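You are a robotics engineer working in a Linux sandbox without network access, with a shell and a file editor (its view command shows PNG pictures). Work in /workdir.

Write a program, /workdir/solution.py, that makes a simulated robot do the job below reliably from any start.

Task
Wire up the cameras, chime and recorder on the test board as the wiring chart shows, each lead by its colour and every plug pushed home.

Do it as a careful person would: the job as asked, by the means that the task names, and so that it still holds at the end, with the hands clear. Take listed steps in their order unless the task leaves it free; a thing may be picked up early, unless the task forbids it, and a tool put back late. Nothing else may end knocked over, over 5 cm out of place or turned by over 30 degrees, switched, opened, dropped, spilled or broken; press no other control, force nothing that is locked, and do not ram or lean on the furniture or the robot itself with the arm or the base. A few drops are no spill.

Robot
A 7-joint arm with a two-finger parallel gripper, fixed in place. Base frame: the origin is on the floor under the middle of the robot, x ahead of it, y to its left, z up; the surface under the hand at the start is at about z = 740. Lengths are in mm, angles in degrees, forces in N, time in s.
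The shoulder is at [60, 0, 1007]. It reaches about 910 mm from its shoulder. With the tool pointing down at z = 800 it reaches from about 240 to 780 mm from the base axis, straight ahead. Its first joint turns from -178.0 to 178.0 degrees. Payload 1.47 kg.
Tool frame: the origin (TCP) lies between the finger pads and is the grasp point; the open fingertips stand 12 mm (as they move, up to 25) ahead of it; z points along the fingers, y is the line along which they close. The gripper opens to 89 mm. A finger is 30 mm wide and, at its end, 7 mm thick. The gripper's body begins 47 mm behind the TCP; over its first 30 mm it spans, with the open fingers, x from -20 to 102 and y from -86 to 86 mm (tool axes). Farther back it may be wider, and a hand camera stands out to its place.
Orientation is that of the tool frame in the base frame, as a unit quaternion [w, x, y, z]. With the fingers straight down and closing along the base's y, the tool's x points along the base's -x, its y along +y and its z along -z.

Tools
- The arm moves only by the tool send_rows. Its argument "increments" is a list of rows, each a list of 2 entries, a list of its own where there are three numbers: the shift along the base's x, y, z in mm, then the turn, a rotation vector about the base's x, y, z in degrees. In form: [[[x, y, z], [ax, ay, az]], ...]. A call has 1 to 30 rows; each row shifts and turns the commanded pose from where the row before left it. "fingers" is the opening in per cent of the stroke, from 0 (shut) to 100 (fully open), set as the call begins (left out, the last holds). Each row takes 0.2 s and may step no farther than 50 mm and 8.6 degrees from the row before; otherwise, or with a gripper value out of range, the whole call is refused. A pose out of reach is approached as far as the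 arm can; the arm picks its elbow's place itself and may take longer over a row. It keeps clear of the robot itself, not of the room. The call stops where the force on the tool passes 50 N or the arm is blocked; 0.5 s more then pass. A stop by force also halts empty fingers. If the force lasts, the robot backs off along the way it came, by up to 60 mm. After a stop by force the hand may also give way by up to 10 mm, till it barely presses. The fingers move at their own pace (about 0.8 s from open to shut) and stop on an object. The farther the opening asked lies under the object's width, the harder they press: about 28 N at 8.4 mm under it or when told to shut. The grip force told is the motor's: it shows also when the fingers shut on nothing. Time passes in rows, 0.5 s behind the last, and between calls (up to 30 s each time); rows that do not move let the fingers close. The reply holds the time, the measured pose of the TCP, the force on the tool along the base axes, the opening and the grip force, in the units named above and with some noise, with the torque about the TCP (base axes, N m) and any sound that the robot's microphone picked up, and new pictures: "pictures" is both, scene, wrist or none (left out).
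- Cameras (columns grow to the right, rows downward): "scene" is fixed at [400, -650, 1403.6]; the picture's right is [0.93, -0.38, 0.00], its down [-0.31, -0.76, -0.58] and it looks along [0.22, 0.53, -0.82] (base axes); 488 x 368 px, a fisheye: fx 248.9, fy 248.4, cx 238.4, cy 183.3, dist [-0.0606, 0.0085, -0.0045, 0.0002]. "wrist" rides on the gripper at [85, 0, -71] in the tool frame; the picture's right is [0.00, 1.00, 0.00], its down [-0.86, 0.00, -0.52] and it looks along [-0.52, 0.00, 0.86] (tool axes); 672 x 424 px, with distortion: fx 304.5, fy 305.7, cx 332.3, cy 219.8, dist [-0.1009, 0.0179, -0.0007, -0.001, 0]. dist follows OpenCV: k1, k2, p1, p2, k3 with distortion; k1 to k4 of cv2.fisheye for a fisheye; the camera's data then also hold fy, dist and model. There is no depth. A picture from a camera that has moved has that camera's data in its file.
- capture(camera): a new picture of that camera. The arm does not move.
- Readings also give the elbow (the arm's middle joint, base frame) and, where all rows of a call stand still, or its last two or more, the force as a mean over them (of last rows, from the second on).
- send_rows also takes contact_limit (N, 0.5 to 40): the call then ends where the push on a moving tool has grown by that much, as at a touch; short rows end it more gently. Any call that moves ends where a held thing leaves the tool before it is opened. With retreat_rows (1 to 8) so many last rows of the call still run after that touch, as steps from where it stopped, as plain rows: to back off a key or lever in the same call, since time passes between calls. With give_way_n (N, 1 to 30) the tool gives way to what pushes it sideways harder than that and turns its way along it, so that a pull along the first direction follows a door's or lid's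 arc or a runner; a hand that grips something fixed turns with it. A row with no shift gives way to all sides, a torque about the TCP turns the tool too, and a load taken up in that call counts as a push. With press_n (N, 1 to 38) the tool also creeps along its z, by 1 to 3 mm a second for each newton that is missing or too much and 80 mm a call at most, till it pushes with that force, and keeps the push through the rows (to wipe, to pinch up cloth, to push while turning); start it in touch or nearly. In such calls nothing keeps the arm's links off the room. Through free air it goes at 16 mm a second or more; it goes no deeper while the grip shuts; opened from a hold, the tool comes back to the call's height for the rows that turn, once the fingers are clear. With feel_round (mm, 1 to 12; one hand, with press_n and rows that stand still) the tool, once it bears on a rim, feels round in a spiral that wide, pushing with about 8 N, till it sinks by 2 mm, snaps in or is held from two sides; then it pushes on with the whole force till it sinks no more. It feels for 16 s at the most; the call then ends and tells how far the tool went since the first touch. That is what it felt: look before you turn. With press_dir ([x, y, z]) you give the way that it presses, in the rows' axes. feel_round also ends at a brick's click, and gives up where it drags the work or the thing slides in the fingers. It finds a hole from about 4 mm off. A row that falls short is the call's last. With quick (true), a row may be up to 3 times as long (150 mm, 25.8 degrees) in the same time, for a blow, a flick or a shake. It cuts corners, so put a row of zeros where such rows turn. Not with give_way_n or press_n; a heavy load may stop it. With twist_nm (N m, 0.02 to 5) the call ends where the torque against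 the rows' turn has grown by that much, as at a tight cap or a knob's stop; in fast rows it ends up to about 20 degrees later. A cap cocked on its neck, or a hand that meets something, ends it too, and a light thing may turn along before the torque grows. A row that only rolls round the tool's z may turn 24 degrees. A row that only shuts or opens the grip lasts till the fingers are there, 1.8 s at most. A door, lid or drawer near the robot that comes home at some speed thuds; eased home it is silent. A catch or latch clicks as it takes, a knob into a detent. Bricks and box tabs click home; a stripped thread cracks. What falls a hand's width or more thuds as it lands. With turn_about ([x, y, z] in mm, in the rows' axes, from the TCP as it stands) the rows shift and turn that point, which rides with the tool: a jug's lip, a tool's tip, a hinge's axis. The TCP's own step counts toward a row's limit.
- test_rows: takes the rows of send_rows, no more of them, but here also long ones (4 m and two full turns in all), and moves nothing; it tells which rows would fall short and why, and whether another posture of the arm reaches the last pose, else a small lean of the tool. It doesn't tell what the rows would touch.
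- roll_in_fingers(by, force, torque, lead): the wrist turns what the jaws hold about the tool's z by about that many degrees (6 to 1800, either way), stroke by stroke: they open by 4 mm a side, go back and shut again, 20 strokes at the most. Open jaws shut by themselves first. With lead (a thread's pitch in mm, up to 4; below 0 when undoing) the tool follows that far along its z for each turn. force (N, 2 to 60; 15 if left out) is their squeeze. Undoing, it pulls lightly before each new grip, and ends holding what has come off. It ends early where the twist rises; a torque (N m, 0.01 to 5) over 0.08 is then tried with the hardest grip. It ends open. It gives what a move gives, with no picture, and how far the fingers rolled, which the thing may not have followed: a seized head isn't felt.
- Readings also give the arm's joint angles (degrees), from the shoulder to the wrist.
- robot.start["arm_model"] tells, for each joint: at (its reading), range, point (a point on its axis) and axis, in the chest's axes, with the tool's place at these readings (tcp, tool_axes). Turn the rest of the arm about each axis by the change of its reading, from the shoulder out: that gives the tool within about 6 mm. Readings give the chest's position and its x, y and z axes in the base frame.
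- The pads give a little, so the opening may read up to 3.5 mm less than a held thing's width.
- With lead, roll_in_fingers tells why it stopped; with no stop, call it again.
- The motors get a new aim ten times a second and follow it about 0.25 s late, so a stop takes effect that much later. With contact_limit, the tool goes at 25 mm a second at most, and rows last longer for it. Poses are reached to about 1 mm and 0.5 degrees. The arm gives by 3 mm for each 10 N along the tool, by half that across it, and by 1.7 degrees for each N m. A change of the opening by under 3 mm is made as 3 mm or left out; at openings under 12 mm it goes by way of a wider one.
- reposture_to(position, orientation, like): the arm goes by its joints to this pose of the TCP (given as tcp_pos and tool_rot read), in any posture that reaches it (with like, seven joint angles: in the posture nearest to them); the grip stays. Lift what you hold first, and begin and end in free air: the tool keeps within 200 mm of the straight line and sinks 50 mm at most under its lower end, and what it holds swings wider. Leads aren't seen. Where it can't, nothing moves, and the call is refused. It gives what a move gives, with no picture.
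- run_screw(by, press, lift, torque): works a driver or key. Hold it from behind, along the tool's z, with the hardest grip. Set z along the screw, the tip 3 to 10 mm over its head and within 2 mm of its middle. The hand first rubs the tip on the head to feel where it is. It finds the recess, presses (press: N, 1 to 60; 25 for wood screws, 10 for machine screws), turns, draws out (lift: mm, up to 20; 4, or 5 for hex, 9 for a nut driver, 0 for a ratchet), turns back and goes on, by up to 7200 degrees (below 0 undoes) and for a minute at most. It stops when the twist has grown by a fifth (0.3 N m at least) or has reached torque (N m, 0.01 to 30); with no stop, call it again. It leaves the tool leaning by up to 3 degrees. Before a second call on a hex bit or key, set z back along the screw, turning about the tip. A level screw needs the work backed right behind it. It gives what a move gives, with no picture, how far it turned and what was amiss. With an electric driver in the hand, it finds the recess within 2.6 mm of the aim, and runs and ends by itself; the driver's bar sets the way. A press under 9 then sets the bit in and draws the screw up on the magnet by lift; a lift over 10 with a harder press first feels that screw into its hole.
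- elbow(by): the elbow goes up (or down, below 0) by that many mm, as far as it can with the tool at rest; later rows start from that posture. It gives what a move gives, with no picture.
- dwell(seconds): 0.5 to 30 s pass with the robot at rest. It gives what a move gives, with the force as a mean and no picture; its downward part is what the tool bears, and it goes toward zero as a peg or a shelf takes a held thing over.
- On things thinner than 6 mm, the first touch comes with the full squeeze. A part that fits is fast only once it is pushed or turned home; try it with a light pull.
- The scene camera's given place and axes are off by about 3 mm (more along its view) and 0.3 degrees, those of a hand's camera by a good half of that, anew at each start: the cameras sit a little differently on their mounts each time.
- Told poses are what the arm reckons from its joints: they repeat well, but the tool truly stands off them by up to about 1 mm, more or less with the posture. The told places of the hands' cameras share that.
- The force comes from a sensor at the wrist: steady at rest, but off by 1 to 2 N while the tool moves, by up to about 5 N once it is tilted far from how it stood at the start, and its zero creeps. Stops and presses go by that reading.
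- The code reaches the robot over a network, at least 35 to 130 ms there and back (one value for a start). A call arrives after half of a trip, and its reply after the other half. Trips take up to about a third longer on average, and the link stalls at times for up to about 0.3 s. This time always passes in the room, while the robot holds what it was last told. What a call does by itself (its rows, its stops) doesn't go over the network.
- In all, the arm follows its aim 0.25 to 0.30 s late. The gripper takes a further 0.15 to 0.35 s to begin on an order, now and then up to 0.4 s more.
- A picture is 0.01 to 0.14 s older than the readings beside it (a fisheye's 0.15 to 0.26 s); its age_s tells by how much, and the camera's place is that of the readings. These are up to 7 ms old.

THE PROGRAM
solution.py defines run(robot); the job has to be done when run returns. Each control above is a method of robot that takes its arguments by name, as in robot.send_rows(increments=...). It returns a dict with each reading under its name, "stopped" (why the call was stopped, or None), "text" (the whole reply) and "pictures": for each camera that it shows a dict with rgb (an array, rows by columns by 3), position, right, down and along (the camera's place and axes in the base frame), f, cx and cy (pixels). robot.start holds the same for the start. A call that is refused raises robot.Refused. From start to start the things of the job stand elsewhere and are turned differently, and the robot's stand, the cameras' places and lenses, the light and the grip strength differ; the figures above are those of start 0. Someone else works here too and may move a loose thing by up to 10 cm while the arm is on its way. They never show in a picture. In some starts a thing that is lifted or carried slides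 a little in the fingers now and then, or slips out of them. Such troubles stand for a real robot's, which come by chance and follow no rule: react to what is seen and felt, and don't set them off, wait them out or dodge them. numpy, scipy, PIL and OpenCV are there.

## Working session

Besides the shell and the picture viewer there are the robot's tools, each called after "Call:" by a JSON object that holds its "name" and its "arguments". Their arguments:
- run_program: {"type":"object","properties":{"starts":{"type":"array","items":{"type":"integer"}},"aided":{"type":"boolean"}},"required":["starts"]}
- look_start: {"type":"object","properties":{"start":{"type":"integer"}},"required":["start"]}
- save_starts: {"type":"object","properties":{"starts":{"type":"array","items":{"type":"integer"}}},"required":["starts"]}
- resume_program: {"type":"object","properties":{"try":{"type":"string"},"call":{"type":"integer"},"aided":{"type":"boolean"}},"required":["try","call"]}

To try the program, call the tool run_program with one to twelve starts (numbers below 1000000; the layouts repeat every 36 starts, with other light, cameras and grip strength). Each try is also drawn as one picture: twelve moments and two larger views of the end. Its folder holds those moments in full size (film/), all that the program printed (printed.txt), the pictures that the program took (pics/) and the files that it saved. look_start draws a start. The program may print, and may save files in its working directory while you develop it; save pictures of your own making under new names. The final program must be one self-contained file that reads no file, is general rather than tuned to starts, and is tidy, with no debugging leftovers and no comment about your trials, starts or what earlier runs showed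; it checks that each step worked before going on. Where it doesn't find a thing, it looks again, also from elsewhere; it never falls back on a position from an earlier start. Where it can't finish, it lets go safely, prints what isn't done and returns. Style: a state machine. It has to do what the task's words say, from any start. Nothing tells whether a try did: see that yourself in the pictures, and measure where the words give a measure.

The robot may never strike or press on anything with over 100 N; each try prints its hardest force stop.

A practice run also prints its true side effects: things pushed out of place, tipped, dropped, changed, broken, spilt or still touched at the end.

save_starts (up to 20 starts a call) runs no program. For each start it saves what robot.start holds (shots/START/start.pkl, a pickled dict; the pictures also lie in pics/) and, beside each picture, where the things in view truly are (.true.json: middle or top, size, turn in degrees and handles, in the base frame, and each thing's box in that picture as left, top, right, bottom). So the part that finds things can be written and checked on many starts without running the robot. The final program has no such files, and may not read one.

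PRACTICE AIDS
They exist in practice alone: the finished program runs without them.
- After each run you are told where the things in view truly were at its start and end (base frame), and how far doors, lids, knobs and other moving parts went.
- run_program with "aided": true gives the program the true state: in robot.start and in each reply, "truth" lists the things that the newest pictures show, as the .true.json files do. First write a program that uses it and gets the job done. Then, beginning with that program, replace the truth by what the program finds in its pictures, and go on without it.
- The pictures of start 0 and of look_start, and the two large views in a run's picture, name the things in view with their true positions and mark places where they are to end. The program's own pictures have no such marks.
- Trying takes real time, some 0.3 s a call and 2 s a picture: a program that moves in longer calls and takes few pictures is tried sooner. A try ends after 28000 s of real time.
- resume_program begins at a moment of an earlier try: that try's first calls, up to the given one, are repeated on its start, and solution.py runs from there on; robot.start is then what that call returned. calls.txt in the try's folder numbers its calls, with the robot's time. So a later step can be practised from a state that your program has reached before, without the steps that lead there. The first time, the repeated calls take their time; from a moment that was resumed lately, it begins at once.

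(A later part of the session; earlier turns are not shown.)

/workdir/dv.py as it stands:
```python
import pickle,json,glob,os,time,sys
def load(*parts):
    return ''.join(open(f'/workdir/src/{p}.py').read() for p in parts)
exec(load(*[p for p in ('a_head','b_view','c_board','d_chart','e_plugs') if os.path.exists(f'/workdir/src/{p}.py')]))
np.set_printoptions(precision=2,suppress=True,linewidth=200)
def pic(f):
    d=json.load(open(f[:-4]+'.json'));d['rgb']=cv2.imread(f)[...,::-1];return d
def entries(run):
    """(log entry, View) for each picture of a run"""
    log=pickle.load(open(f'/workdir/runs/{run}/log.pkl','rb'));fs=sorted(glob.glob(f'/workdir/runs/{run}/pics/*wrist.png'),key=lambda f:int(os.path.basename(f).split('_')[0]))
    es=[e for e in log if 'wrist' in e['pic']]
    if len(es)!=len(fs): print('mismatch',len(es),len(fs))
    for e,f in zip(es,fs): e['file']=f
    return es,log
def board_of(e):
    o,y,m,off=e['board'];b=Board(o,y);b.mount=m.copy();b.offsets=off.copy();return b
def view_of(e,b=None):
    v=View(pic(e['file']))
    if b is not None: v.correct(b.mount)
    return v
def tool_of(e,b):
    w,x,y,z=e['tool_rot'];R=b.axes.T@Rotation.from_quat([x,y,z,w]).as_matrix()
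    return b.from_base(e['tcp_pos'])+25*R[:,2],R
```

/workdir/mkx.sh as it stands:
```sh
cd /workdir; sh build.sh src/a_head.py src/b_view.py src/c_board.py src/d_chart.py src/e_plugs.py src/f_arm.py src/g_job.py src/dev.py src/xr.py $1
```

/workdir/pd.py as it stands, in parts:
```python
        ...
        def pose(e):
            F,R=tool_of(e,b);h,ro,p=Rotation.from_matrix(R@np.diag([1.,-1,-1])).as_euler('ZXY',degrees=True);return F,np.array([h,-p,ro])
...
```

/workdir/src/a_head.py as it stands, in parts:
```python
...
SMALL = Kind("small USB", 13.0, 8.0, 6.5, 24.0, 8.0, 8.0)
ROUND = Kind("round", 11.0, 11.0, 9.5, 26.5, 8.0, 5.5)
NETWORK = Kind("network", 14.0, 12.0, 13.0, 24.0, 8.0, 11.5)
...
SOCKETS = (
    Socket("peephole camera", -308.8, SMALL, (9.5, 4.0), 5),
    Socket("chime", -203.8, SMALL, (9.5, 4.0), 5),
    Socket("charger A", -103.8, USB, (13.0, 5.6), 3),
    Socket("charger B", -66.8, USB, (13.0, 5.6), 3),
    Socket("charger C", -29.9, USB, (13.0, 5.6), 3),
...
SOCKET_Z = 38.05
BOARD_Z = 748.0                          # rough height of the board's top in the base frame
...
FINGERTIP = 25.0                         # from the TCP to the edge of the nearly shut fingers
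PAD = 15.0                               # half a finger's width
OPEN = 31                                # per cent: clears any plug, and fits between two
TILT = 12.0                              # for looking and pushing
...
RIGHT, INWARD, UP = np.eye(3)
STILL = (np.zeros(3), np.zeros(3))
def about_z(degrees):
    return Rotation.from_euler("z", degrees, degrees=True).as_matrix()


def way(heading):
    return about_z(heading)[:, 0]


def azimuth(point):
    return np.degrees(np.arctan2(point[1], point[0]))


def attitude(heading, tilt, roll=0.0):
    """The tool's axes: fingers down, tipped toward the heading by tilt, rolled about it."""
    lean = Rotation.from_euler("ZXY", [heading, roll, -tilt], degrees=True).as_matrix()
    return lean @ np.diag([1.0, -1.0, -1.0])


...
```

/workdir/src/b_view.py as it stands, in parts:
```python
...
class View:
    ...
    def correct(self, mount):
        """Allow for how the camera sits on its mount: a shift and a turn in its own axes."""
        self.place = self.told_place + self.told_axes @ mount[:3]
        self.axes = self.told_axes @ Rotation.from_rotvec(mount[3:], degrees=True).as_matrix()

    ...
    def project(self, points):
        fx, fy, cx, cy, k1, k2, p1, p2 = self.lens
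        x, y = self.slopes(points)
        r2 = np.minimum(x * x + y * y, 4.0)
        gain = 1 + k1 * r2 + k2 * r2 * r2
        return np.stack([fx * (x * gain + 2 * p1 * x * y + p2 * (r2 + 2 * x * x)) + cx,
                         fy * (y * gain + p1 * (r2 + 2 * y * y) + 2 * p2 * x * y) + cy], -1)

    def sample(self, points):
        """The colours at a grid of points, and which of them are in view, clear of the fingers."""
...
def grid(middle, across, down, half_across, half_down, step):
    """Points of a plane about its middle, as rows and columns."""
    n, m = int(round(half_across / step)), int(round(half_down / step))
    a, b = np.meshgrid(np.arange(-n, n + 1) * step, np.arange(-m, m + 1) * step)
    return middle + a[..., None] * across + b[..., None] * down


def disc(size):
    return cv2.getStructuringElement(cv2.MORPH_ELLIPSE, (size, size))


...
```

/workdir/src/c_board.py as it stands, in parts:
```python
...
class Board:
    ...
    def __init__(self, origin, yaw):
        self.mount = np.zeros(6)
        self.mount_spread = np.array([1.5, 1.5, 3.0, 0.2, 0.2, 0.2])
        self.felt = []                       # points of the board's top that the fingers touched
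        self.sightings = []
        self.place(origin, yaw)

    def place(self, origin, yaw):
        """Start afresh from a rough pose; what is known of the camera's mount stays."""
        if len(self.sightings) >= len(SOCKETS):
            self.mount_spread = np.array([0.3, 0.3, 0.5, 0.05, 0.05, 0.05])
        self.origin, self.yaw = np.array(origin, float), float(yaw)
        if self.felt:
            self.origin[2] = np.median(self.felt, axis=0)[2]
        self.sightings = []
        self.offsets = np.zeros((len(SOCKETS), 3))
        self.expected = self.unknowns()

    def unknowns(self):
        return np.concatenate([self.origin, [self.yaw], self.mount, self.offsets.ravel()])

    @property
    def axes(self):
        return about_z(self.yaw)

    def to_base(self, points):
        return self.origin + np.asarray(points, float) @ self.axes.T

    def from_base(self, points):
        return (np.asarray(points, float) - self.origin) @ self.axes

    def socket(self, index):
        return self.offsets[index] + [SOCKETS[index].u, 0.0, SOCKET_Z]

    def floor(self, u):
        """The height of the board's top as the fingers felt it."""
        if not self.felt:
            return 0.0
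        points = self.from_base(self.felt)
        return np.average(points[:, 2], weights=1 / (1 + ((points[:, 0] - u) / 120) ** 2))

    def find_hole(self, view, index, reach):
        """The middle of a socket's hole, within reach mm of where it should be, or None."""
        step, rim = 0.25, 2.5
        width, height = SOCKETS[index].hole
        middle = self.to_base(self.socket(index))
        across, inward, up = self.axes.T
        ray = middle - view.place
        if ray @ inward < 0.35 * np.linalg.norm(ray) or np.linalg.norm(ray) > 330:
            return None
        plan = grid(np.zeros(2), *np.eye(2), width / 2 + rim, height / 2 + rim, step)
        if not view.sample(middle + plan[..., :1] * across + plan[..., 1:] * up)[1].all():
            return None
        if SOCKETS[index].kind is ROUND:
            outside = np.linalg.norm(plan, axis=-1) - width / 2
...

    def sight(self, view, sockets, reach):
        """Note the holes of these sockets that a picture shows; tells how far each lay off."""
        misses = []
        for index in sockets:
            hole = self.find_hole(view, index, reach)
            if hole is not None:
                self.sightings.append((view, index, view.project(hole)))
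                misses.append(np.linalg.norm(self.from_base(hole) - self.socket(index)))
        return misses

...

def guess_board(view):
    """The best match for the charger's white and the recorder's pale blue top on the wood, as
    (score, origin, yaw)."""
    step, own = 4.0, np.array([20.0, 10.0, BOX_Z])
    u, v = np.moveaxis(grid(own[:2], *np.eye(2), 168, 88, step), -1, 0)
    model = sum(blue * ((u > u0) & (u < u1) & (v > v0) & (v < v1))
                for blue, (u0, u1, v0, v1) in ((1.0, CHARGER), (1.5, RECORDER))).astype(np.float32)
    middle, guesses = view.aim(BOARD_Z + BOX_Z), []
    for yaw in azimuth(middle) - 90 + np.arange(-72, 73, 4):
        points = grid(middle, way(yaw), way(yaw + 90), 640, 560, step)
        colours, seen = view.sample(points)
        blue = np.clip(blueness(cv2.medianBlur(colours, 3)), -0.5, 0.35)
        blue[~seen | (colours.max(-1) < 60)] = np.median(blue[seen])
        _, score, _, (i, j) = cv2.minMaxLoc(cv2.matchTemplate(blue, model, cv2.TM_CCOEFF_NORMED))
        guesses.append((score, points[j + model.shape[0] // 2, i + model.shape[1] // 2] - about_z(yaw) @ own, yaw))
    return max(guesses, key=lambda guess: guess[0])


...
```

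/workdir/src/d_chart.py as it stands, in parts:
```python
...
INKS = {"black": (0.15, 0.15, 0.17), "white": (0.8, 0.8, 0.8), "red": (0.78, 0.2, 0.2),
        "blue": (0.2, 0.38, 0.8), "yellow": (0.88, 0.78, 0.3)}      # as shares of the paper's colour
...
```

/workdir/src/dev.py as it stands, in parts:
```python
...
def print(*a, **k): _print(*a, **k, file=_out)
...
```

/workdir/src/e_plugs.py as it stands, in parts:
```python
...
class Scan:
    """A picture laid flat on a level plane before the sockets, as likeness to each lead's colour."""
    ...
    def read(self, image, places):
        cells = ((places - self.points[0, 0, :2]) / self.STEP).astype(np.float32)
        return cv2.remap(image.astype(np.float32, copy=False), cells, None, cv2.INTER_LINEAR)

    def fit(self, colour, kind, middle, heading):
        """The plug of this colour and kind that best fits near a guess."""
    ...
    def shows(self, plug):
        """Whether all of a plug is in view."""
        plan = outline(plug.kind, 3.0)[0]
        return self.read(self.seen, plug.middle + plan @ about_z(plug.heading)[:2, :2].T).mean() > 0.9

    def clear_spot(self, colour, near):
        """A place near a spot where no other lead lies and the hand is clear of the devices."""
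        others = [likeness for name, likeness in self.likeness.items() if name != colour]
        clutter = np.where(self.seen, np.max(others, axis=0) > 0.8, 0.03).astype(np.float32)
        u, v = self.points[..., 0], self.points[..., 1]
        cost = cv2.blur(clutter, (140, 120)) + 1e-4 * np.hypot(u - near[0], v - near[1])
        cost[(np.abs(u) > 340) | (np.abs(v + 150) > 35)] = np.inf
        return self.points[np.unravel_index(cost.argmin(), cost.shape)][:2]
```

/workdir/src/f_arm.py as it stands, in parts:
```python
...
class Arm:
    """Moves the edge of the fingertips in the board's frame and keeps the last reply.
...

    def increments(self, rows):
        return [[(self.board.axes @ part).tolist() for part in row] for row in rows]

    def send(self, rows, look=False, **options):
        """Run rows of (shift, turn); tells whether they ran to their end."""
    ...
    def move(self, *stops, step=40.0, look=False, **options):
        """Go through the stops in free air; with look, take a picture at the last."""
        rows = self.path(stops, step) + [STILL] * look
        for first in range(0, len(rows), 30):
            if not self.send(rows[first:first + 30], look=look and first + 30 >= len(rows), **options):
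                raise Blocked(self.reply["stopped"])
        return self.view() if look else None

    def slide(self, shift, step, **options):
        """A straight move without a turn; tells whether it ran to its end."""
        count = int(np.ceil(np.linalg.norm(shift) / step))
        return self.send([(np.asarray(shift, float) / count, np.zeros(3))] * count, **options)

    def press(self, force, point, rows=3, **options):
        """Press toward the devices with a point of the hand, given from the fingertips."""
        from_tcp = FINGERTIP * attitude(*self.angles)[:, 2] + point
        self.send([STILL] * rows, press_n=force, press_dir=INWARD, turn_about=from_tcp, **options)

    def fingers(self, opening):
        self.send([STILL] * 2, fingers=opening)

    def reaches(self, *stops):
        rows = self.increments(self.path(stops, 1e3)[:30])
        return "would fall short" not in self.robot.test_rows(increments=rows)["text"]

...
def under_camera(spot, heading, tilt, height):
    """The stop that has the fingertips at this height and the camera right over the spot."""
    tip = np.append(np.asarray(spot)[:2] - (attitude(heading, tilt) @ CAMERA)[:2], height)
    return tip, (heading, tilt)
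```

```bash
cd /workdir && cp -r src tmp/src_017 && python - <<'E'
import re
def sub(path, old, new, count=1):
    s=open(path).read(); assert s.count(old)>=1, (path, old[:60]); open(path,'w').write(s.replace(old,new,count))
# ---- board
p='src/c_board.py'
sub(p,'''        self.mount_spread = np.array([1.5, 1.5, 3.0, 0.2, 0.2, 0.2])
        self.felt = []                       # points of the board's top that the fingers touched
        self.sightings = []
        self.place(origin, yaw)

    def place(self, origin, yaw):
        """Start afresh from a rough pose; what is known of the camera's mount stays."""
        if len(self.sightings) >= len(SOCKETS):
            self.mount_spread = np.array([0.3, 0.3, 0.5, 0.05, 0.05, 0.05])
        self.origin, self.yaw = np.array(origin, float), float(yaw)
        if self.felt:
            self.origin[2] = np.median(self.felt, axis=0)[2]
        self.sightings = []
        self.offsets = np.zeros((len(SOCKETS), 3))
        self.expected = self.unknowns()

    def unknowns(self):
        return np.concatenate([self.origin, [self.yaw], self.mount, self.offsets.ravel()])
''','''        self.felt = []                       # heights at which the fingers touched the board's top
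        self.braced_yaw = None               # known once the board has been surveyed against the stand
        self.place(origin, yaw)

    def place(self, origin, yaw):
        """Start afresh from a rough pose."""
        self.origin, self.yaw = np.array(origin, float), float(yaw)
        self.origin[2] += self.floor()
        self.offsets = np.zeros((len(SOCKETS), 3))
''')
sub(p,'''    def floor(self, u):
        """The height of the board's top as the fingers felt it."""
        if not self.felt:
            return 0.0
        points = self.from_base(self.felt)
        return np.average(points[:, 2], weights=1 / (1 + ((points[:, 0] - u) / 120) ** 2))

    def find_hole(self, view, index, reach):
        """The middle of a socket's hole, within reach mm of where it should be, or None."""
        step, rim = 0.25, 2.5
        width, height = SOCKETS[index].hole
        middle = self.to_base(self.socket(index))
        across, inward, up = self.axes.T
        ray = middle - view.place
        if ray @ inward < 0.35 * np.linalg.norm(ray) or np.linalg.norm(ray) > 330:
            return None
        plan = grid(np.zeros(2), *np.eye(2), width / 2 + rim, height / 2 + rim, step)
        if not view.sample(middle + plan[..., :1] * across + plan[..., 1:] * up)[1].all():
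            return None
''','''    def floor(self):
        """The height of the board's top as lately felt: the arm's own error goes with its posture."""
        return np.median(self.felt[-5:]) - self.origin[2] if self.felt else 0.0

    def faces(self, view, index):
        """Whether a picture shows the place of a socket, and not too aslant."""
        middle = self.to_base(self.socket(index))
        across, inward, up = self.axes.T
        ray = middle - view.place
        near = 0.35 * np.linalg.norm(ray) < ray @ inward and np.linalg.norm(ray) < 330
        return near and view.sample(grid(middle, across, up, 9, 7, 1.0))[1].all()

    def find_hole(self, view, index):
        """The middle of a socket's hole near where it should be, or None."""
        step, rim, reach = 0.25, 2.5, 12.0
        width, height = SOCKETS[index].hole
        middle = self.to_base(self.socket(index))
        across, _, up = self.axes.T
        plan = grid(np.zeros(2), *np.eye(2), width / 2 + rim, height / 2 + rim, step)
''')
s=open(p).read()
a=s.index("    def sight(self"); b=s.index("def guess_board")
s=s[:a]+'''    def misses(self, view, sockets):
        """How far from its place the hole lies, for each of these sockets that a picture faces."""
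        holes = {index: self.find_hole(view, index) for index in sockets if self.faces(view, index)}
        return [np.inf if hole is None else np.linalg.norm(self.from_base(hole) - self.socket(index))
                for index, hole in holes.items()]

    def adjust(self, views, sockets):
        """Fit the board's pose, its sockets and the camera's mount to the holes in these pictures;
        tells whether that went well."""
        sightings = []
        for view in views:
            holes = {index: self.find_hole(view, index) for index in sockets if self.faces(view, index)}
            pixels = {index: view.project(hole) for index, hole in holes.items() if hole is not None}
            if pixels:
                sightings.append((view, list(pixels), np.array(list(pixels.values()))))
        if len({index for _, indices, _ in sightings for index in indices}) <= len(sockets) / 2:
            return False
        first = self.braced_yaw is None
        expected = np.concatenate([self.origin + self.floor() * UP, [self.yaw if first else self.braced_yaw],
                                   self.mount, self.offsets.ravel()])
        loose = 1.0 if first else 0.2
        spread = np.concatenate([[8.0, 8.0, 0.2 if self.felt else 1.5], loose * np.array([0.7, 1.5, 1.5, 3.0, 0.2, 0.2, 0.2]),
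                                 np.full(self.offsets.size, 0.35)])

        def errors(x):
            self.origin, self.yaw, self.mount, self.offsets = x[:3], x[3], x[4:10], x[10:].reshape(-1, 3)
            holes = self.to_base([self.socket(index) for index in range(len(SOCKETS))])
            for view in views:
                view.correct(self.mount)
            return np.concatenate([view.project(holes[indices]) - pixels for view, indices, pixels in sightings])

        best = least_squares(lambda x: np.concatenate([errors(x).ravel() / 0.4, (x - expected) / spread]), expected,
                             loss="soft_l1", f_scale=2.0, x_scale="jac", max_nfev=30).x
        good = np.median(np.linalg.norm(errors(best), axis=1)) < 1.0
        if good:
            self.braced_yaw = self.yaw
        else:
            errors(expected)
        return good


'''+s[b:]
open(p,'w').write(s)
# ---- plugs
p='src/e_plugs.py'
s=open(p).read()
a=s.index("    def clear_spot(")
s=s[:a]+'''    def clutter(self):
        """Where some lead lies; thin lines and specks don't count."""
        marks = [cv2.erode((likeness > 0.8).astype(np.uint8), disc(3)) for likeness in self.likeness.values()]
        return np.max(marks, axis=0)

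    def crowded(self, plug):
        """Whether a lead lies where the fingers would come down beside a plug."""
        plan = grid(np.array([plug.kind.body / 2 - 2.5 - PAD, 0.0]), *np.eye(2), PAD + 1, 22, self.STEP)
        beside = np.abs(plan[..., 1]) > plug.kind.width / 2 + 3
        clutter = self.read(self.clutter(), plug.middle + plan @ about_z(plug.heading)[:2, :2].T)
        return clutter[beside].sum() * self.STEP ** 2 > 20

    def clear_spot(self, plug):
        """A place near a plug with room round it, well away from the devices and the board's edge."""
        places = self.points[..., :2]
        along, across = np.moveaxis((places - plug.middle) @ about_z(plug.heading)[:2, :2], -1, 0)
        own = (np.abs(along) < 45) & (np.abs(across) < plug.kind.width / 2 + 3)
        room = cv2.distanceTransform(((self.clutter() == 0) | own).astype(np.uint8), cv2.DIST_L2, 3) * self.STEP
        cost = 0.08 * np.hypot(along, across) - np.minimum(room, 28) + 10 * ~self.seen
        cost[(np.abs(places[..., 0]) > 340) | (places[..., 1] < -195) | (places[..., 1] > -75 - 45 * way(plug.heading)[1])] = np.inf
        return places[np.unravel_index(cost.argmin(), cost.shape)]


'''
open(p,'w').write(s)
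# ---- arm
p='src/f_arm.py'
sub(p,'''    def increments(self''','''    @property
    def force(self):
        return self.board.axes.T @ self.reply["wrist_force"]

    def increments(self''')
sub(p,'''    def press(self, force, point, rows=3, **options):
        """Press toward the devices with a point of the hand, given from the fingertips."""
        from_tcp = FINGERTIP * attitude(*self.angles)[:, 2] + point
        self.send([STILL] * rows, press_n=force, press_dir=INWARD, turn_about=from_tcp, **options)
''','''    def press(self, force, ahead, rows, **options):
        """Press toward the devices; the rows move the point that lies so far ahead of the fingertips."""
        point = FINGERTIP * attitude(*self.angles)[:, 2] + ahead * INWARD
        self.send(rows, press_n=force, press_dir=INWARD, turn_about=point, **options)
''')
E
cat > src/g_job.py <<'E'
# ---------------------------------------------------------------- the job

class State(Enum):
    FIND_BOARD = auto()
    BRACE = auto()
    READ_CHART = auto()
    SURVEY = auto()
    SEARCH = auto()
    HOVER = auto()
    GRASP = auto()
    NUDGE = auto()
    INSERT = auto()
    CHECK = auto()
    RESEAT = auto()
    LAY_DOWN = auto()
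    RESIGHT = auto()
    RECOVER = auto()
    INSPECT = auto()
    FINISH = auto()
    DONE = auto()


MOST_VISITS = {State.FIND_BOARD: 8, State.HOVER: 80, State.INSPECT: 5, State.RECOVER: 15}
MOST_GRASPS = 8                          # for one socket
PUSHES = (10, 16, 20, 23, 26)            # N, one after the other till the plug snaps home
GIVE = 0.3                               # mm that the hand gives way for each N from the side
CABLE = 4.6                              # fingertips this high pass over a cable on the board
RESCUE_TILT = 22.0                       # keeps the camera off the devices when a plug lies close before them
HOME_GAP = 1.8                           # a plug that stands out farther than this is not home

Hold = namedtuple("Hold", "tilt behind above")      # the fingertips, from the front and underside of a plug's body


def hold_at(tilt):
    """The pads end just short of the body's front, and their rear corners touch the board."""
    return Hold(tilt, 2.5 + PAD * np.cos(np.radians(tilt)), PAD * np.sin(np.radians(tilt)))


class Job:
    """Each state is the method of its name, which returns the next state."""

    def __init__(self, robot):
        self.robot, self.arm = robot, Arm(robot)
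        self.board = self.arm.board
        self.surveyed = False                # the sockets' places are known
        self.confirmed = False               # and were looked at after the last grasp
        self.wiring = None                   # the lead's colour for each socket
        self.wired = set()                   # sockets whose plug is home
        self.loose = {colour: [] for colour in INKS}     # plugs last seen lying on the board
        self.grasps, self.reseats = Counter(), Counter()     # by socket
        self.sweeps, self.hovers = Counter(), Counter()      # by colour, since its last grasp
        self.colour = self.plug = self.scan = None       # the lead in work, its plug, the look at that
        self.socket = self.hold = self.gap = None
        self.gripping = False

    def run(self):
        state, visits = State.FIND_BOARD, Counter()
        while state is not State.DONE:
            visits[state] += 1
            if visits[state] > MOST_VISITS.get(state, np.inf):
                state = State.FINISH
            try:
                state = getattr(self, state.name.lower())()
            except (Blocked, self.robot.Refused) as trouble:
                print(f"Stopped in {state.name}: {trouble}")
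                state = State.DONE if state is State.FINISH else State.RECOVER
        if self.empty():
            print("Not done: no plug is home in", ", ".join(SOCKETS[index].name for index in self.empty()))
        else:
            print("All ten plugs are home.")

    def empty(self):
        return [index for index in range(len(SOCKETS)) if index not in self.wired]

    def wanted(self, colour):
        """The sockets that still wait for a plug of this lead."""
        return [index for index in self.empty() if self.wiring[index] == colour and self.grasps[index] < MOST_GRASPS]

    def holding(self):
        return self.gripping and abs(self.arm.width - SOCKETS[self.socket].kind.width) < 1.6

    def let_go(self):
        self.gripping = False
        self.arm.fingers(OPEN)

    # ------------------------------------------------------------ the board and the chart

    def look_over(self):
        """Look at the board from above its middle and take its pose from that."""
        found = find_board(self.arm.move(under_camera([0, -70], 90, 31, 350), look=True))
        if found:
            self.board.place(*found)
        return bool(found)

    def find_board(self):
        """Look down from high up, at the likeliest bearing and then to both sides of it."""
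        arm, board = self.arm, self.board
        self.surveyed = False
        bearing = azimuth(board.origin if board.origin[:2].any() else guess_board(arm.view())[1])
        for turn in (0, 35, -35, 70, -70, 15, -15):
            place = board.from_base(470 * way(bearing + turn) + (BOARD_Z + 380) * UP)
            found = find_board(arm.move((place, (bearing + turn - board.yaw, 36)), look=True, fingers=0))
            if found:
                board.place(*found)
                if self.look_over():
                    return State.BRACE
        return State.FINISH

    def brace(self):
        """The board lies loose and would slide under a plug's push: ease it back till it bears
        on the chart's stand, at its middle and toward both ends."""
        arm, board, angles = self.arm, self.board, (90, TILT)
        for push, near in enumerate((-30, 230, -200)):
            u = min((SOCKETS[index].u for index in self.empty()), key=lambda place: abs(place - near))
            arm.move(([u, -45, 70], angles), ([u, -35, 20], angles), step=25, fingers=0)
            arm.slide(120 * INWARD, 4.01, contact_limit=22)
            arm.press(30, PAD, [STILL] * 8)
            face = arm.tip[1] + PAD
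            arm.move((arm.tip - 30 * INWARD, angles), (arm.tip + [0, -45, 55], angles))
            if push == 0:
                board.origin = board.to_base(face * INWARD)
        return State.READ_CHART if self.look_over() else State.FIND_BOARD

    def read_chart(self):
        for stop in (([30, -130, 260], (180, 28, -38)), ([60, -150, 250], (180, 28, -38)),
                     ([10, -170, 280], (180, 31, -40))):
            if self.wiring is None:
                self.wiring = read_chart(self.arm.move(stop, look=True, fingers=0), self.board)
        return State.SURVEY if self.wiring else State.FINISH

    def feel_floor(self, u):
        """Touch the board's top close before the devices, while no lead hangs there yet."""
        arm, angles = self.arm, (90, TILT)
        if not self.grasps:
            arm.move(([u, -45, 70], angles), ([u, -45, 14], angles), step=25, fingers=OPEN)
            if not arm.slide(-22 * UP, 2, contact_limit=3):
                self.board.felt.append(self.board.origin[2] + arm.tip[2] - hold_at(TILT).above)
            arm.move(([u, -60, 70], angles))

    def survey(self):
        """Sight the sockets' holes from both sides, which also tells how the camera sits."""
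        views = []
        self.arm.move(([-205, -120, 150], (90, TILT)))
        for heading, stands in ((0, (-205, 35, 245)), (180, (235, 20, -225))):
            self.feel_floor(stands[0])
            views += [self.arm.move(([u, -120, 70], (heading, TILT)), look=True, fingers=OPEN) for u in stands]
        self.surveyed = self.confirmed = self.board.adjust(views, self.empty())
        self.loose = {colour: [] for colour in INKS}
        return State.SEARCH if self.surveyed else State.FIND_BOARD

    def resight(self):
        """After a mishap, make sure that the sockets are still where they were."""
        u = min((SOCKETS[index].u for index in self.empty()), key=lambda place: abs(place - self.arm.tip[0]))
        misses = []
        for shift, heading in ((60, 180), (-60, 0)):
            view = self.arm.move(([u + shift, -120, 70], (heading, TILT)), look=True, fingers=OPEN)
            misses += [miss for miss in self.board.misses(view, self.empty()) if miss < np.inf]
        self.confirmed = bool(misses) and np.median(misses) < 2.0
        return State.SEARCH if self.confirmed else State.FIND_BOARD

    # ------------------------------------------------------------ finding a plug

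    def note_plugs(self, view, colours):
        """Bring the list of loose plugs up to date with a picture."""
        scan, camera = Scan(view, self.board, 5.0), self.board.from_base(view.place)
        seats = [self.board.socket(index) - 13 * INWARD for index in self.wired]
        taken = [(camera + (seat - camera) * (camera[2] - 5.0) / (camera[2] - seat[2]))[:2] for seat in seats]
        for colour in colours:
            kinds = {socket.kind for socket, its in zip(SOCKETS, self.wiring) if its == colour}
            found = [plug for plug in scan.plugs(colour, kinds)
                     if scan.shows(plug) and all(np.linalg.norm(plug.middle - place) > 18 for place in taken)]
            self.loose[colour] = found + [plug for plug in self.loose[colour] if not scan.shows(plug)]
        return scan

    def sweep(self, colours):
        """Look along the whole board for the plugs of these leads, from other places each time."""
        stops = [(-330, 180), (-200, 180), (-70, 180), (100, 0), (230, 0), (345, 0)]
        shift = 35 * self.sweeps[self.colour]
        for u, heading in stops if self.arm.tip[0] < 0 else stops[::-1]:
            spot = [u - np.sign(u) * shift, -125]
            self.note_plugs(self.arm.move(under_camera(spot, heading, TILT, 170 - shift), look=True), colours)

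    def choose(self, colours):
        """The plug to take next.  A lead is finished before another is begun, the power leads come
        first, and plugs near the devices go before those that their cables would come to lie on."""
        plugs = [(colour, plug) for colour in colours for plug in self.loose[colour]]
        return max(plugs, key=lambda pair: (pair[0] == self.colour, pair[1].score > 0.78,
                                            pair[1].kind is not NETWORK, pair[1].middle[1]))

    def search(self):
        colours = [colour for colour in INKS if self.wanted(colour) and (self.loose[colour] or self.sweeps[colour] < 3)]
        if not colours:
            return State.INSPECT
        unseen = [colour for colour in colours if not self.loose[colour]]
        if unseen:
            self.sweep(colours)
            self.sweeps.update(unseen)
            return State.SEARCH
        self.colour, self.plug = self.choose(colours)
        return State.HOVER

    def socket_for(self, plug):
        return next((index for index in self.wanted(self.colour) if SOCKETS[index].kind is plug.kind), None)

    def hover(self):
        """Look at the plug from right above it; the holes in the picture show if the board stayed."""
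        guess = self.plug
        tip, angles = under_camera(guess.middle, np.clip(guess.heading, 0, 180), TILT, 60)
        tip[1] = min(tip[1], -55)
        view = self.arm.move((tip, angles), look=True, fingers=OPEN)
        if not self.confirmed and min(self.board.misses(view, self.empty()), default=0) > 3.0:
            return State.RESIGHT
        self.loose[self.colour] = [plug for plug in self.loose[self.colour] if plug is not guess]
        self.scan = self.note_plugs(view, [self.colour])
        self.hovers[self.colour] += 1
        clear_enough = 0.78 - 0.03 * self.hovers[self.colour]
        for plug in list(self.loose[self.colour]):
            if np.linalg.norm(plug.middle - guess.middle) < 14:
                self.loose[self.colour] = [other for other in self.loose[self.colour] if other is not plug]
                socket = self.socket_for(plug)
                if socket is not None and plug.score > (0.8 if plug.middle[1] > -35 else clear_enough):
                    self.plug, self.socket = plug, socket
                    return State.GRASP
        return State.SEARCH

    # ------------------------------------------------------------ taking a plug

    def seat(self, hold):
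        """Where the fingertips are when the plug that they hold is home."""
        u, v, _ = self.board.socket(self.socket)
        height = self.board.floor() + SOCKET_Z - SOCKETS[self.socket].kind.height / 2
        return np.array([u, v - hold.behind, height + hold.above])

    def best_hold(self):
        """The most upright hold, which has the most of the pads on the plug, that reaches the socket."""
        for tilt in range(SOCKETS[self.socket].tilt, 23):
            if self.arm.reaches((self.seat(hold_at(tilt)) + 10 * INWARD, (90, tilt))):
                break
        return hold_at(tilt)

    def rise(self):
        self.arm.move((np.append(self.arm.tip[:2], 60), self.arm.angles), step=25)

    def grasp(self):
        """Set the fingers down on the board beside the plug, so that its height in them is known.
        Where a cable lies there they stay above it, and a plug held too weakly is only moved."""
        arm, board, plug = self.arm, self.board, self.plug
        self.grasps[self.socket] += 1
        self.sweeps[self.colour] = self.hovers[self.colour] = 0
        self.confirmed = False
        ahead = way(plug.heading)
        cramped = plug.middle[1] + 105 * ahead[1] + 45 * abs(ahead[0]) > 0
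        crowded = not cramped and self.scan.crowded(plug)
        hold = hold_at(RESCUE_TILT) if cramped else self.best_hold()
        weak_when_high = plug.kind in (SMALL, ROUND) or hold.tilt > TILT
        if crowded and weak_when_high:
            hold = hold_at(3)
        angles = (plug.heading, hold.tilt)
        tip = np.append(plug.middle, board.floor() + hold.above) + (plug.kind.body / 2 - hold.behind) * ahead
        arm.move((np.append(tip[:2], 60), angles))
        arm.move((tip + 15 * UP, angles), step=5, contact_limit=6)
        touched = not arm.slide((CABLE - 15 if crowded else -27) * UP, 2, contact_limit=3)
        high = arm.tip[2] - tip[2]
        if high > CABLE + 2:
            self.rise()
            return State.NUDGE
        if touched and abs(high) < 1.9:
            board.felt.append(board.origin[2] + arm.tip[2] - hold.above)
        elif high > 0:
            if touched:
                arm.slide(1.0 * UP, 1)
            hold = hold._replace(above=arm.tip[2] - board.floor())
        self.hold, self.gripping = hold, True
        arm.fingers(0)
        if self.holding():
            arm.move((arm.tip + 45 * UP, angles), step=15)
        if not self.holding():
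            return State.RECOVER
        return State.LAY_DOWN if cramped or high > 1.9 and weak_when_high else State.INSERT

    def nudge(self):
        """Push a plug back by its nose, out from beside whatever keeps the fingers off the board."""
        arm, plug = self.arm, self.plug
        ahead, angles = way(plug.heading), (plug.heading, 3)
        front = np.append(plug.middle, self.board.floor() + 6) + (plug.kind.body / 2 + plug.kind.nose + PAD + 6) * ahead
        if front[1] + 105 * ahead[1] + 45 * abs(ahead[0]) < 0:
            arm.move((np.append(front[:2], 60), angles), (front + 15 * UP, angles), step=25, fingers=0)
            if arm.slide(-15 * UP, 2, contact_limit=3):
                arm.slide(-45 * ahead, 4, contact_limit=5)
            self.rise()
        self.loose[self.colour].append(plug)
        return State.SEARCH

    def lay_down(self):
        """Put the held plug on a clear patch of the board, to take it anew."""
        arm, plug = self.arm, self.plug
        spot, angles = self.scan.clear_spot(plug), (plug.heading, self.hold.tilt)
        tip = np.append(spot, 45) + (plug.kind.body / 2 - self.hold.behind) * way(plug.heading)
        arm.move((tip, angles), (tip - 20 * UP, angles), step=20)
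        arm.slide(-30 * UP, 2, contact_limit=3)
        self.let_go()
        self.rise()
        self.loose[self.colour].append(plug._replace(middle=spot))
        return State.RESIGHT

    # ------------------------------------------------------------ plugging in

    def push(self, feel):
        """Press the plug into its socket, harder step by step, and each time give way to what
        pushed it aside or tipped it.  Tells whether it snapped home."""
        arm, nose = self.arm, SOCKETS[self.socket].kind.nose
        ahead, rim, unloaded = self.hold.behind + nose, self.seat(self.hold)[1] - nose, arm.force

        def press(force):
            shift = np.clip(GIVE * (arm.force - unloaded) * [1, 0, 1], -2.5, 2.5)
            turn = (self.hold.tilt - arm.angles[1]) * RIGHT
            arm.press(force, ahead, [(shift / 2, turn / 2)] * 2 + [STILL] * 3)

        arm.heard = ""
        if feel:
            arm.press(20, ahead, [STILL] * 3, feel_round=4)
        for force in PUSHES:
            missed = force > PUSHES[1] and arm.tip[1] < rim + 1.0
            if "snap" in arm.heard or missed or not self.holding():
                break
            press(force)
        press(1)
        press(1)
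        return "snap" in arm.heard

    def insert(self):
        """Aim the plug at its socket; if it doesn't go home, draw back and feel for the hole."""
        arm, seat, angles = self.arm, self.seat(self.hold), (90, self.hold.tilt)
        before = seat - (SOCKETS[self.socket].kind.nose + 3) * INWARD
        arm.move(([seat[0], -100, seat[2] + 10], angles), step=25)
        for feel in (False, True):
            arm.move((before - 9 * INWARD, angles), (before, angles), step=5, contact_limit=8)
            if self.push(feel):
                self.let_go()
                return State.CHECK
            arm.slide((before[1] - 12 - arm.tip[1]) * INWARD, 5)
            if not self.holding():
                break
        return State.RECOVER

    def standing_out(self, view, index):
        """How far the plug in a socket stands out from home, or None if none is seen in it."""
        kind = SOCKETS[index].kind
        home = self.board.socket(index)[:2] - [0, kind.body / 2]
        plug = Scan(view, self.board, SOCKET_Z).fit(self.wiring[index], kind, home, 90)
        aside, gap = home - plug.middle
        return gap if plug.score > 0.62 and abs(aside) < 4 and abs(plug.heading - 90) < 8 and gap < kind.nose else None

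    def check(self):
        """With the hand off the plug, see from above that it sits against the device."""
        arm, u = self.arm, SOCKETS[self.socket].u
        if arm.tip[2] < 55:
            arm.move((arm.tip + [0, -5, 40], arm.angles))
        for shift in (0, -15, 15):
            self.gap = self.standing_out(arm.move(under_camera([u + shift, -22], 90, TILT, 75), look=True), self.socket)
            if self.gap is not None:
                break
        if self.gap is not None and self.gap < HOME_GAP:
            self.wired.add(self.socket)
            return State.SEARCH
        self.wired.discard(self.socket)
        return State.RESEAT if self.gap is not None and self.reseats[self.socket] < 2 else State.RESIGHT

    def reseat(self):
        """Take hold of a plug that stands out of its socket and push it in."""
        arm = self.arm
        self.reseats[self.socket] += 1
        self.hold = self.best_hold()
        tip, angles = self.seat(self.hold) - self.gap * INWARD, (90, self.hold.tilt)
        arm.move((tip + 35 * UP, angles), fingers=OPEN)
        arm.move((tip, angles), step=5, contact_limit=4)
        arm.fingers(0)
        self.gripping = True
        self.push(feel=False)
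        self.let_go()
        return State.CHECK

    def recover(self):
        """Draw back from whatever stopped the hand."""
        arm = self.arm
        if not self.holding():
            self.let_go()
        if arm.tip[1] > -50 and 15 < arm.tip[2] < 130:
            arm.slide(-25 * INWARD, 8)
        if arm.tip[2] < 60:
            arm.slide((61 - arm.tip[2]) * UP, 10)
        if self.holding():
            return State.LAY_DOWN
        return State.RESIGHT if self.surveyed and self.empty() else State.FIND_BOARD if self.empty() else State.INSPECT

    # ------------------------------------------------------------ the end

    def inspect(self):
        """Look along the sockets once more: later work may have tugged at a lead."""
        stands = np.array([278, 120, -50, -255])
        for stand in stands:
            view = self.arm.move(under_camera([stand, -22], 90, TILT, 75), look=True)
            for index in sorted(self.wired):
                if stands[np.abs(stands - SOCKETS[index].u).argmin()] == stand:
                    gap = self.standing_out(view, index)
                    if gap is None or gap > HOME_GAP:
                        self.socket = index
                        return State.CHECK
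        return State.FINISH

    def finish(self):
        """Leave nothing in the fingers and take the hand well clear."""
        if self.holding():
            self.lay_down()
        self.let_go()
        tip = self.arm.tip
        if tip[2] < 250:
            self.arm.move((np.append(tip[:2], max(tip[2], 90)), self.arm.angles), ([0, -140, 260], (90, TILT)))
        return State.DONE


E
sed -i 's/a={c:float.*/a={"x":100*scan.crowded(Plug(k,np.array(mid),h,sc)),"area":float((scan.read(scan.clutter(),P)*zone).sum()*0.25)}/' t30.py
sed -i "s/if max(r\[5\].values())>6 or r\[3\]>1.8: print.*/if 6<r[5]['area']<45 or (r[3]>1.8 and r[5]['area']<45): print(r[0],r[1],r[2],'T',r[3],r[5])/" t30.py; python t30.py
```

```text
017_start0 108 blue T 0.0 {'x': np.int64(0), 'area': 12.768798828125}
017_start0 124 blue T -0.1 {'x': np.int64(0), 'area': 6.15673828125}
017_start0 140 blue T 0.2 {'x': np.int64(0), 'area': 9.905029296875}
017_start0 172 blue T 0.1 {'x': np.int64(0), 'area': 10.763916015625}
017_start0 204 blue T 0.1 {'x': np.int64(0), 'area': 17.8408203125}
017_start10 117 yellow T 3.3 {'x': np.int64(100), 'area': 34.438232421875}
017_start16 69 black T 2.1 {'x': np.int64(0), 'area': 0.0}
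017_start16 130 yellow T 3.7 {'x': np.int64(100), 'area': 39.598876953125}
017_start2 151 yellow T 1.9 {'x': np.int64(100), 'area': 41.7060546875}
017_start22 123 yellow T 2.7 {'x': np.int64(100), 'area': 38.2666015625}
017_start22 147 yellow T 3.2 {'x': np.int64(0), 'area': 15.0693359375}
017_start24 117 yellow T 2.8 {'x': np.int64(100), 'area': 40.735107421875}
017_start25 118 yellow T 2.4 {'x': np.int64(100), 'area': 44.203125}
017_start3 118 yellow T 1.3 {'x': np.int64(100), 'area': 40.945556640625}
017_start3 154 yellow T 3.2 {'x': np.int64(100), 'area': 43.90625}
017_start32 182 yellow T 2.1 {'x': np.int64(100), 'area': 38.87939453125}
017_start34 143 yellow T 3.0 {'x': np.int64(100), 'area': 38.81640625}
017_start35 119 yellow T 2.5 {'x': np.int64(100), 'area': 40.433349609375}
017_start4 131 yellow T 3.2 {'x': np.int64(100), 'area': 26.953125}
018_start16 38 black T 2.1 {'x': np.int64(0), 'area': 0.0}
288
```

```bash
cd /workdir && ls src && wc -l src/*.py && cat mkdev.sh mkfin.sh
```

```text
a_head.py
b_view.py
c_board.py
d_chart.py
dev.py
e_plugs.py
f_arm.py
g_job.py
h_run.py
x2.py
xr.py
   83 src/a_head.py
   64 src/b_view.py
  149 src/c_board.py
   30 src/d_chart.py
   56 src/dev.py
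  121 src/e_plugs.py
  130 src/f_arm.py
  421 src/g_job.py
    2 src/h_run.py
   15 src/x2.py
   11 src/xr.py
 1082 total
cd /workdir; sh build.sh src/a_head.py src/b_view.py src/c_board.py src/d_chart.py src/e_plugs.py src/f_arm.py src/g_job.py src/dev.py
cd /workdir; sh build.sh src/a_head.py src/b_view.py src/c_board.py src/d_chart.py src/e_plugs.py src/f_arm.py src/g_job.py src/h_run.py
```

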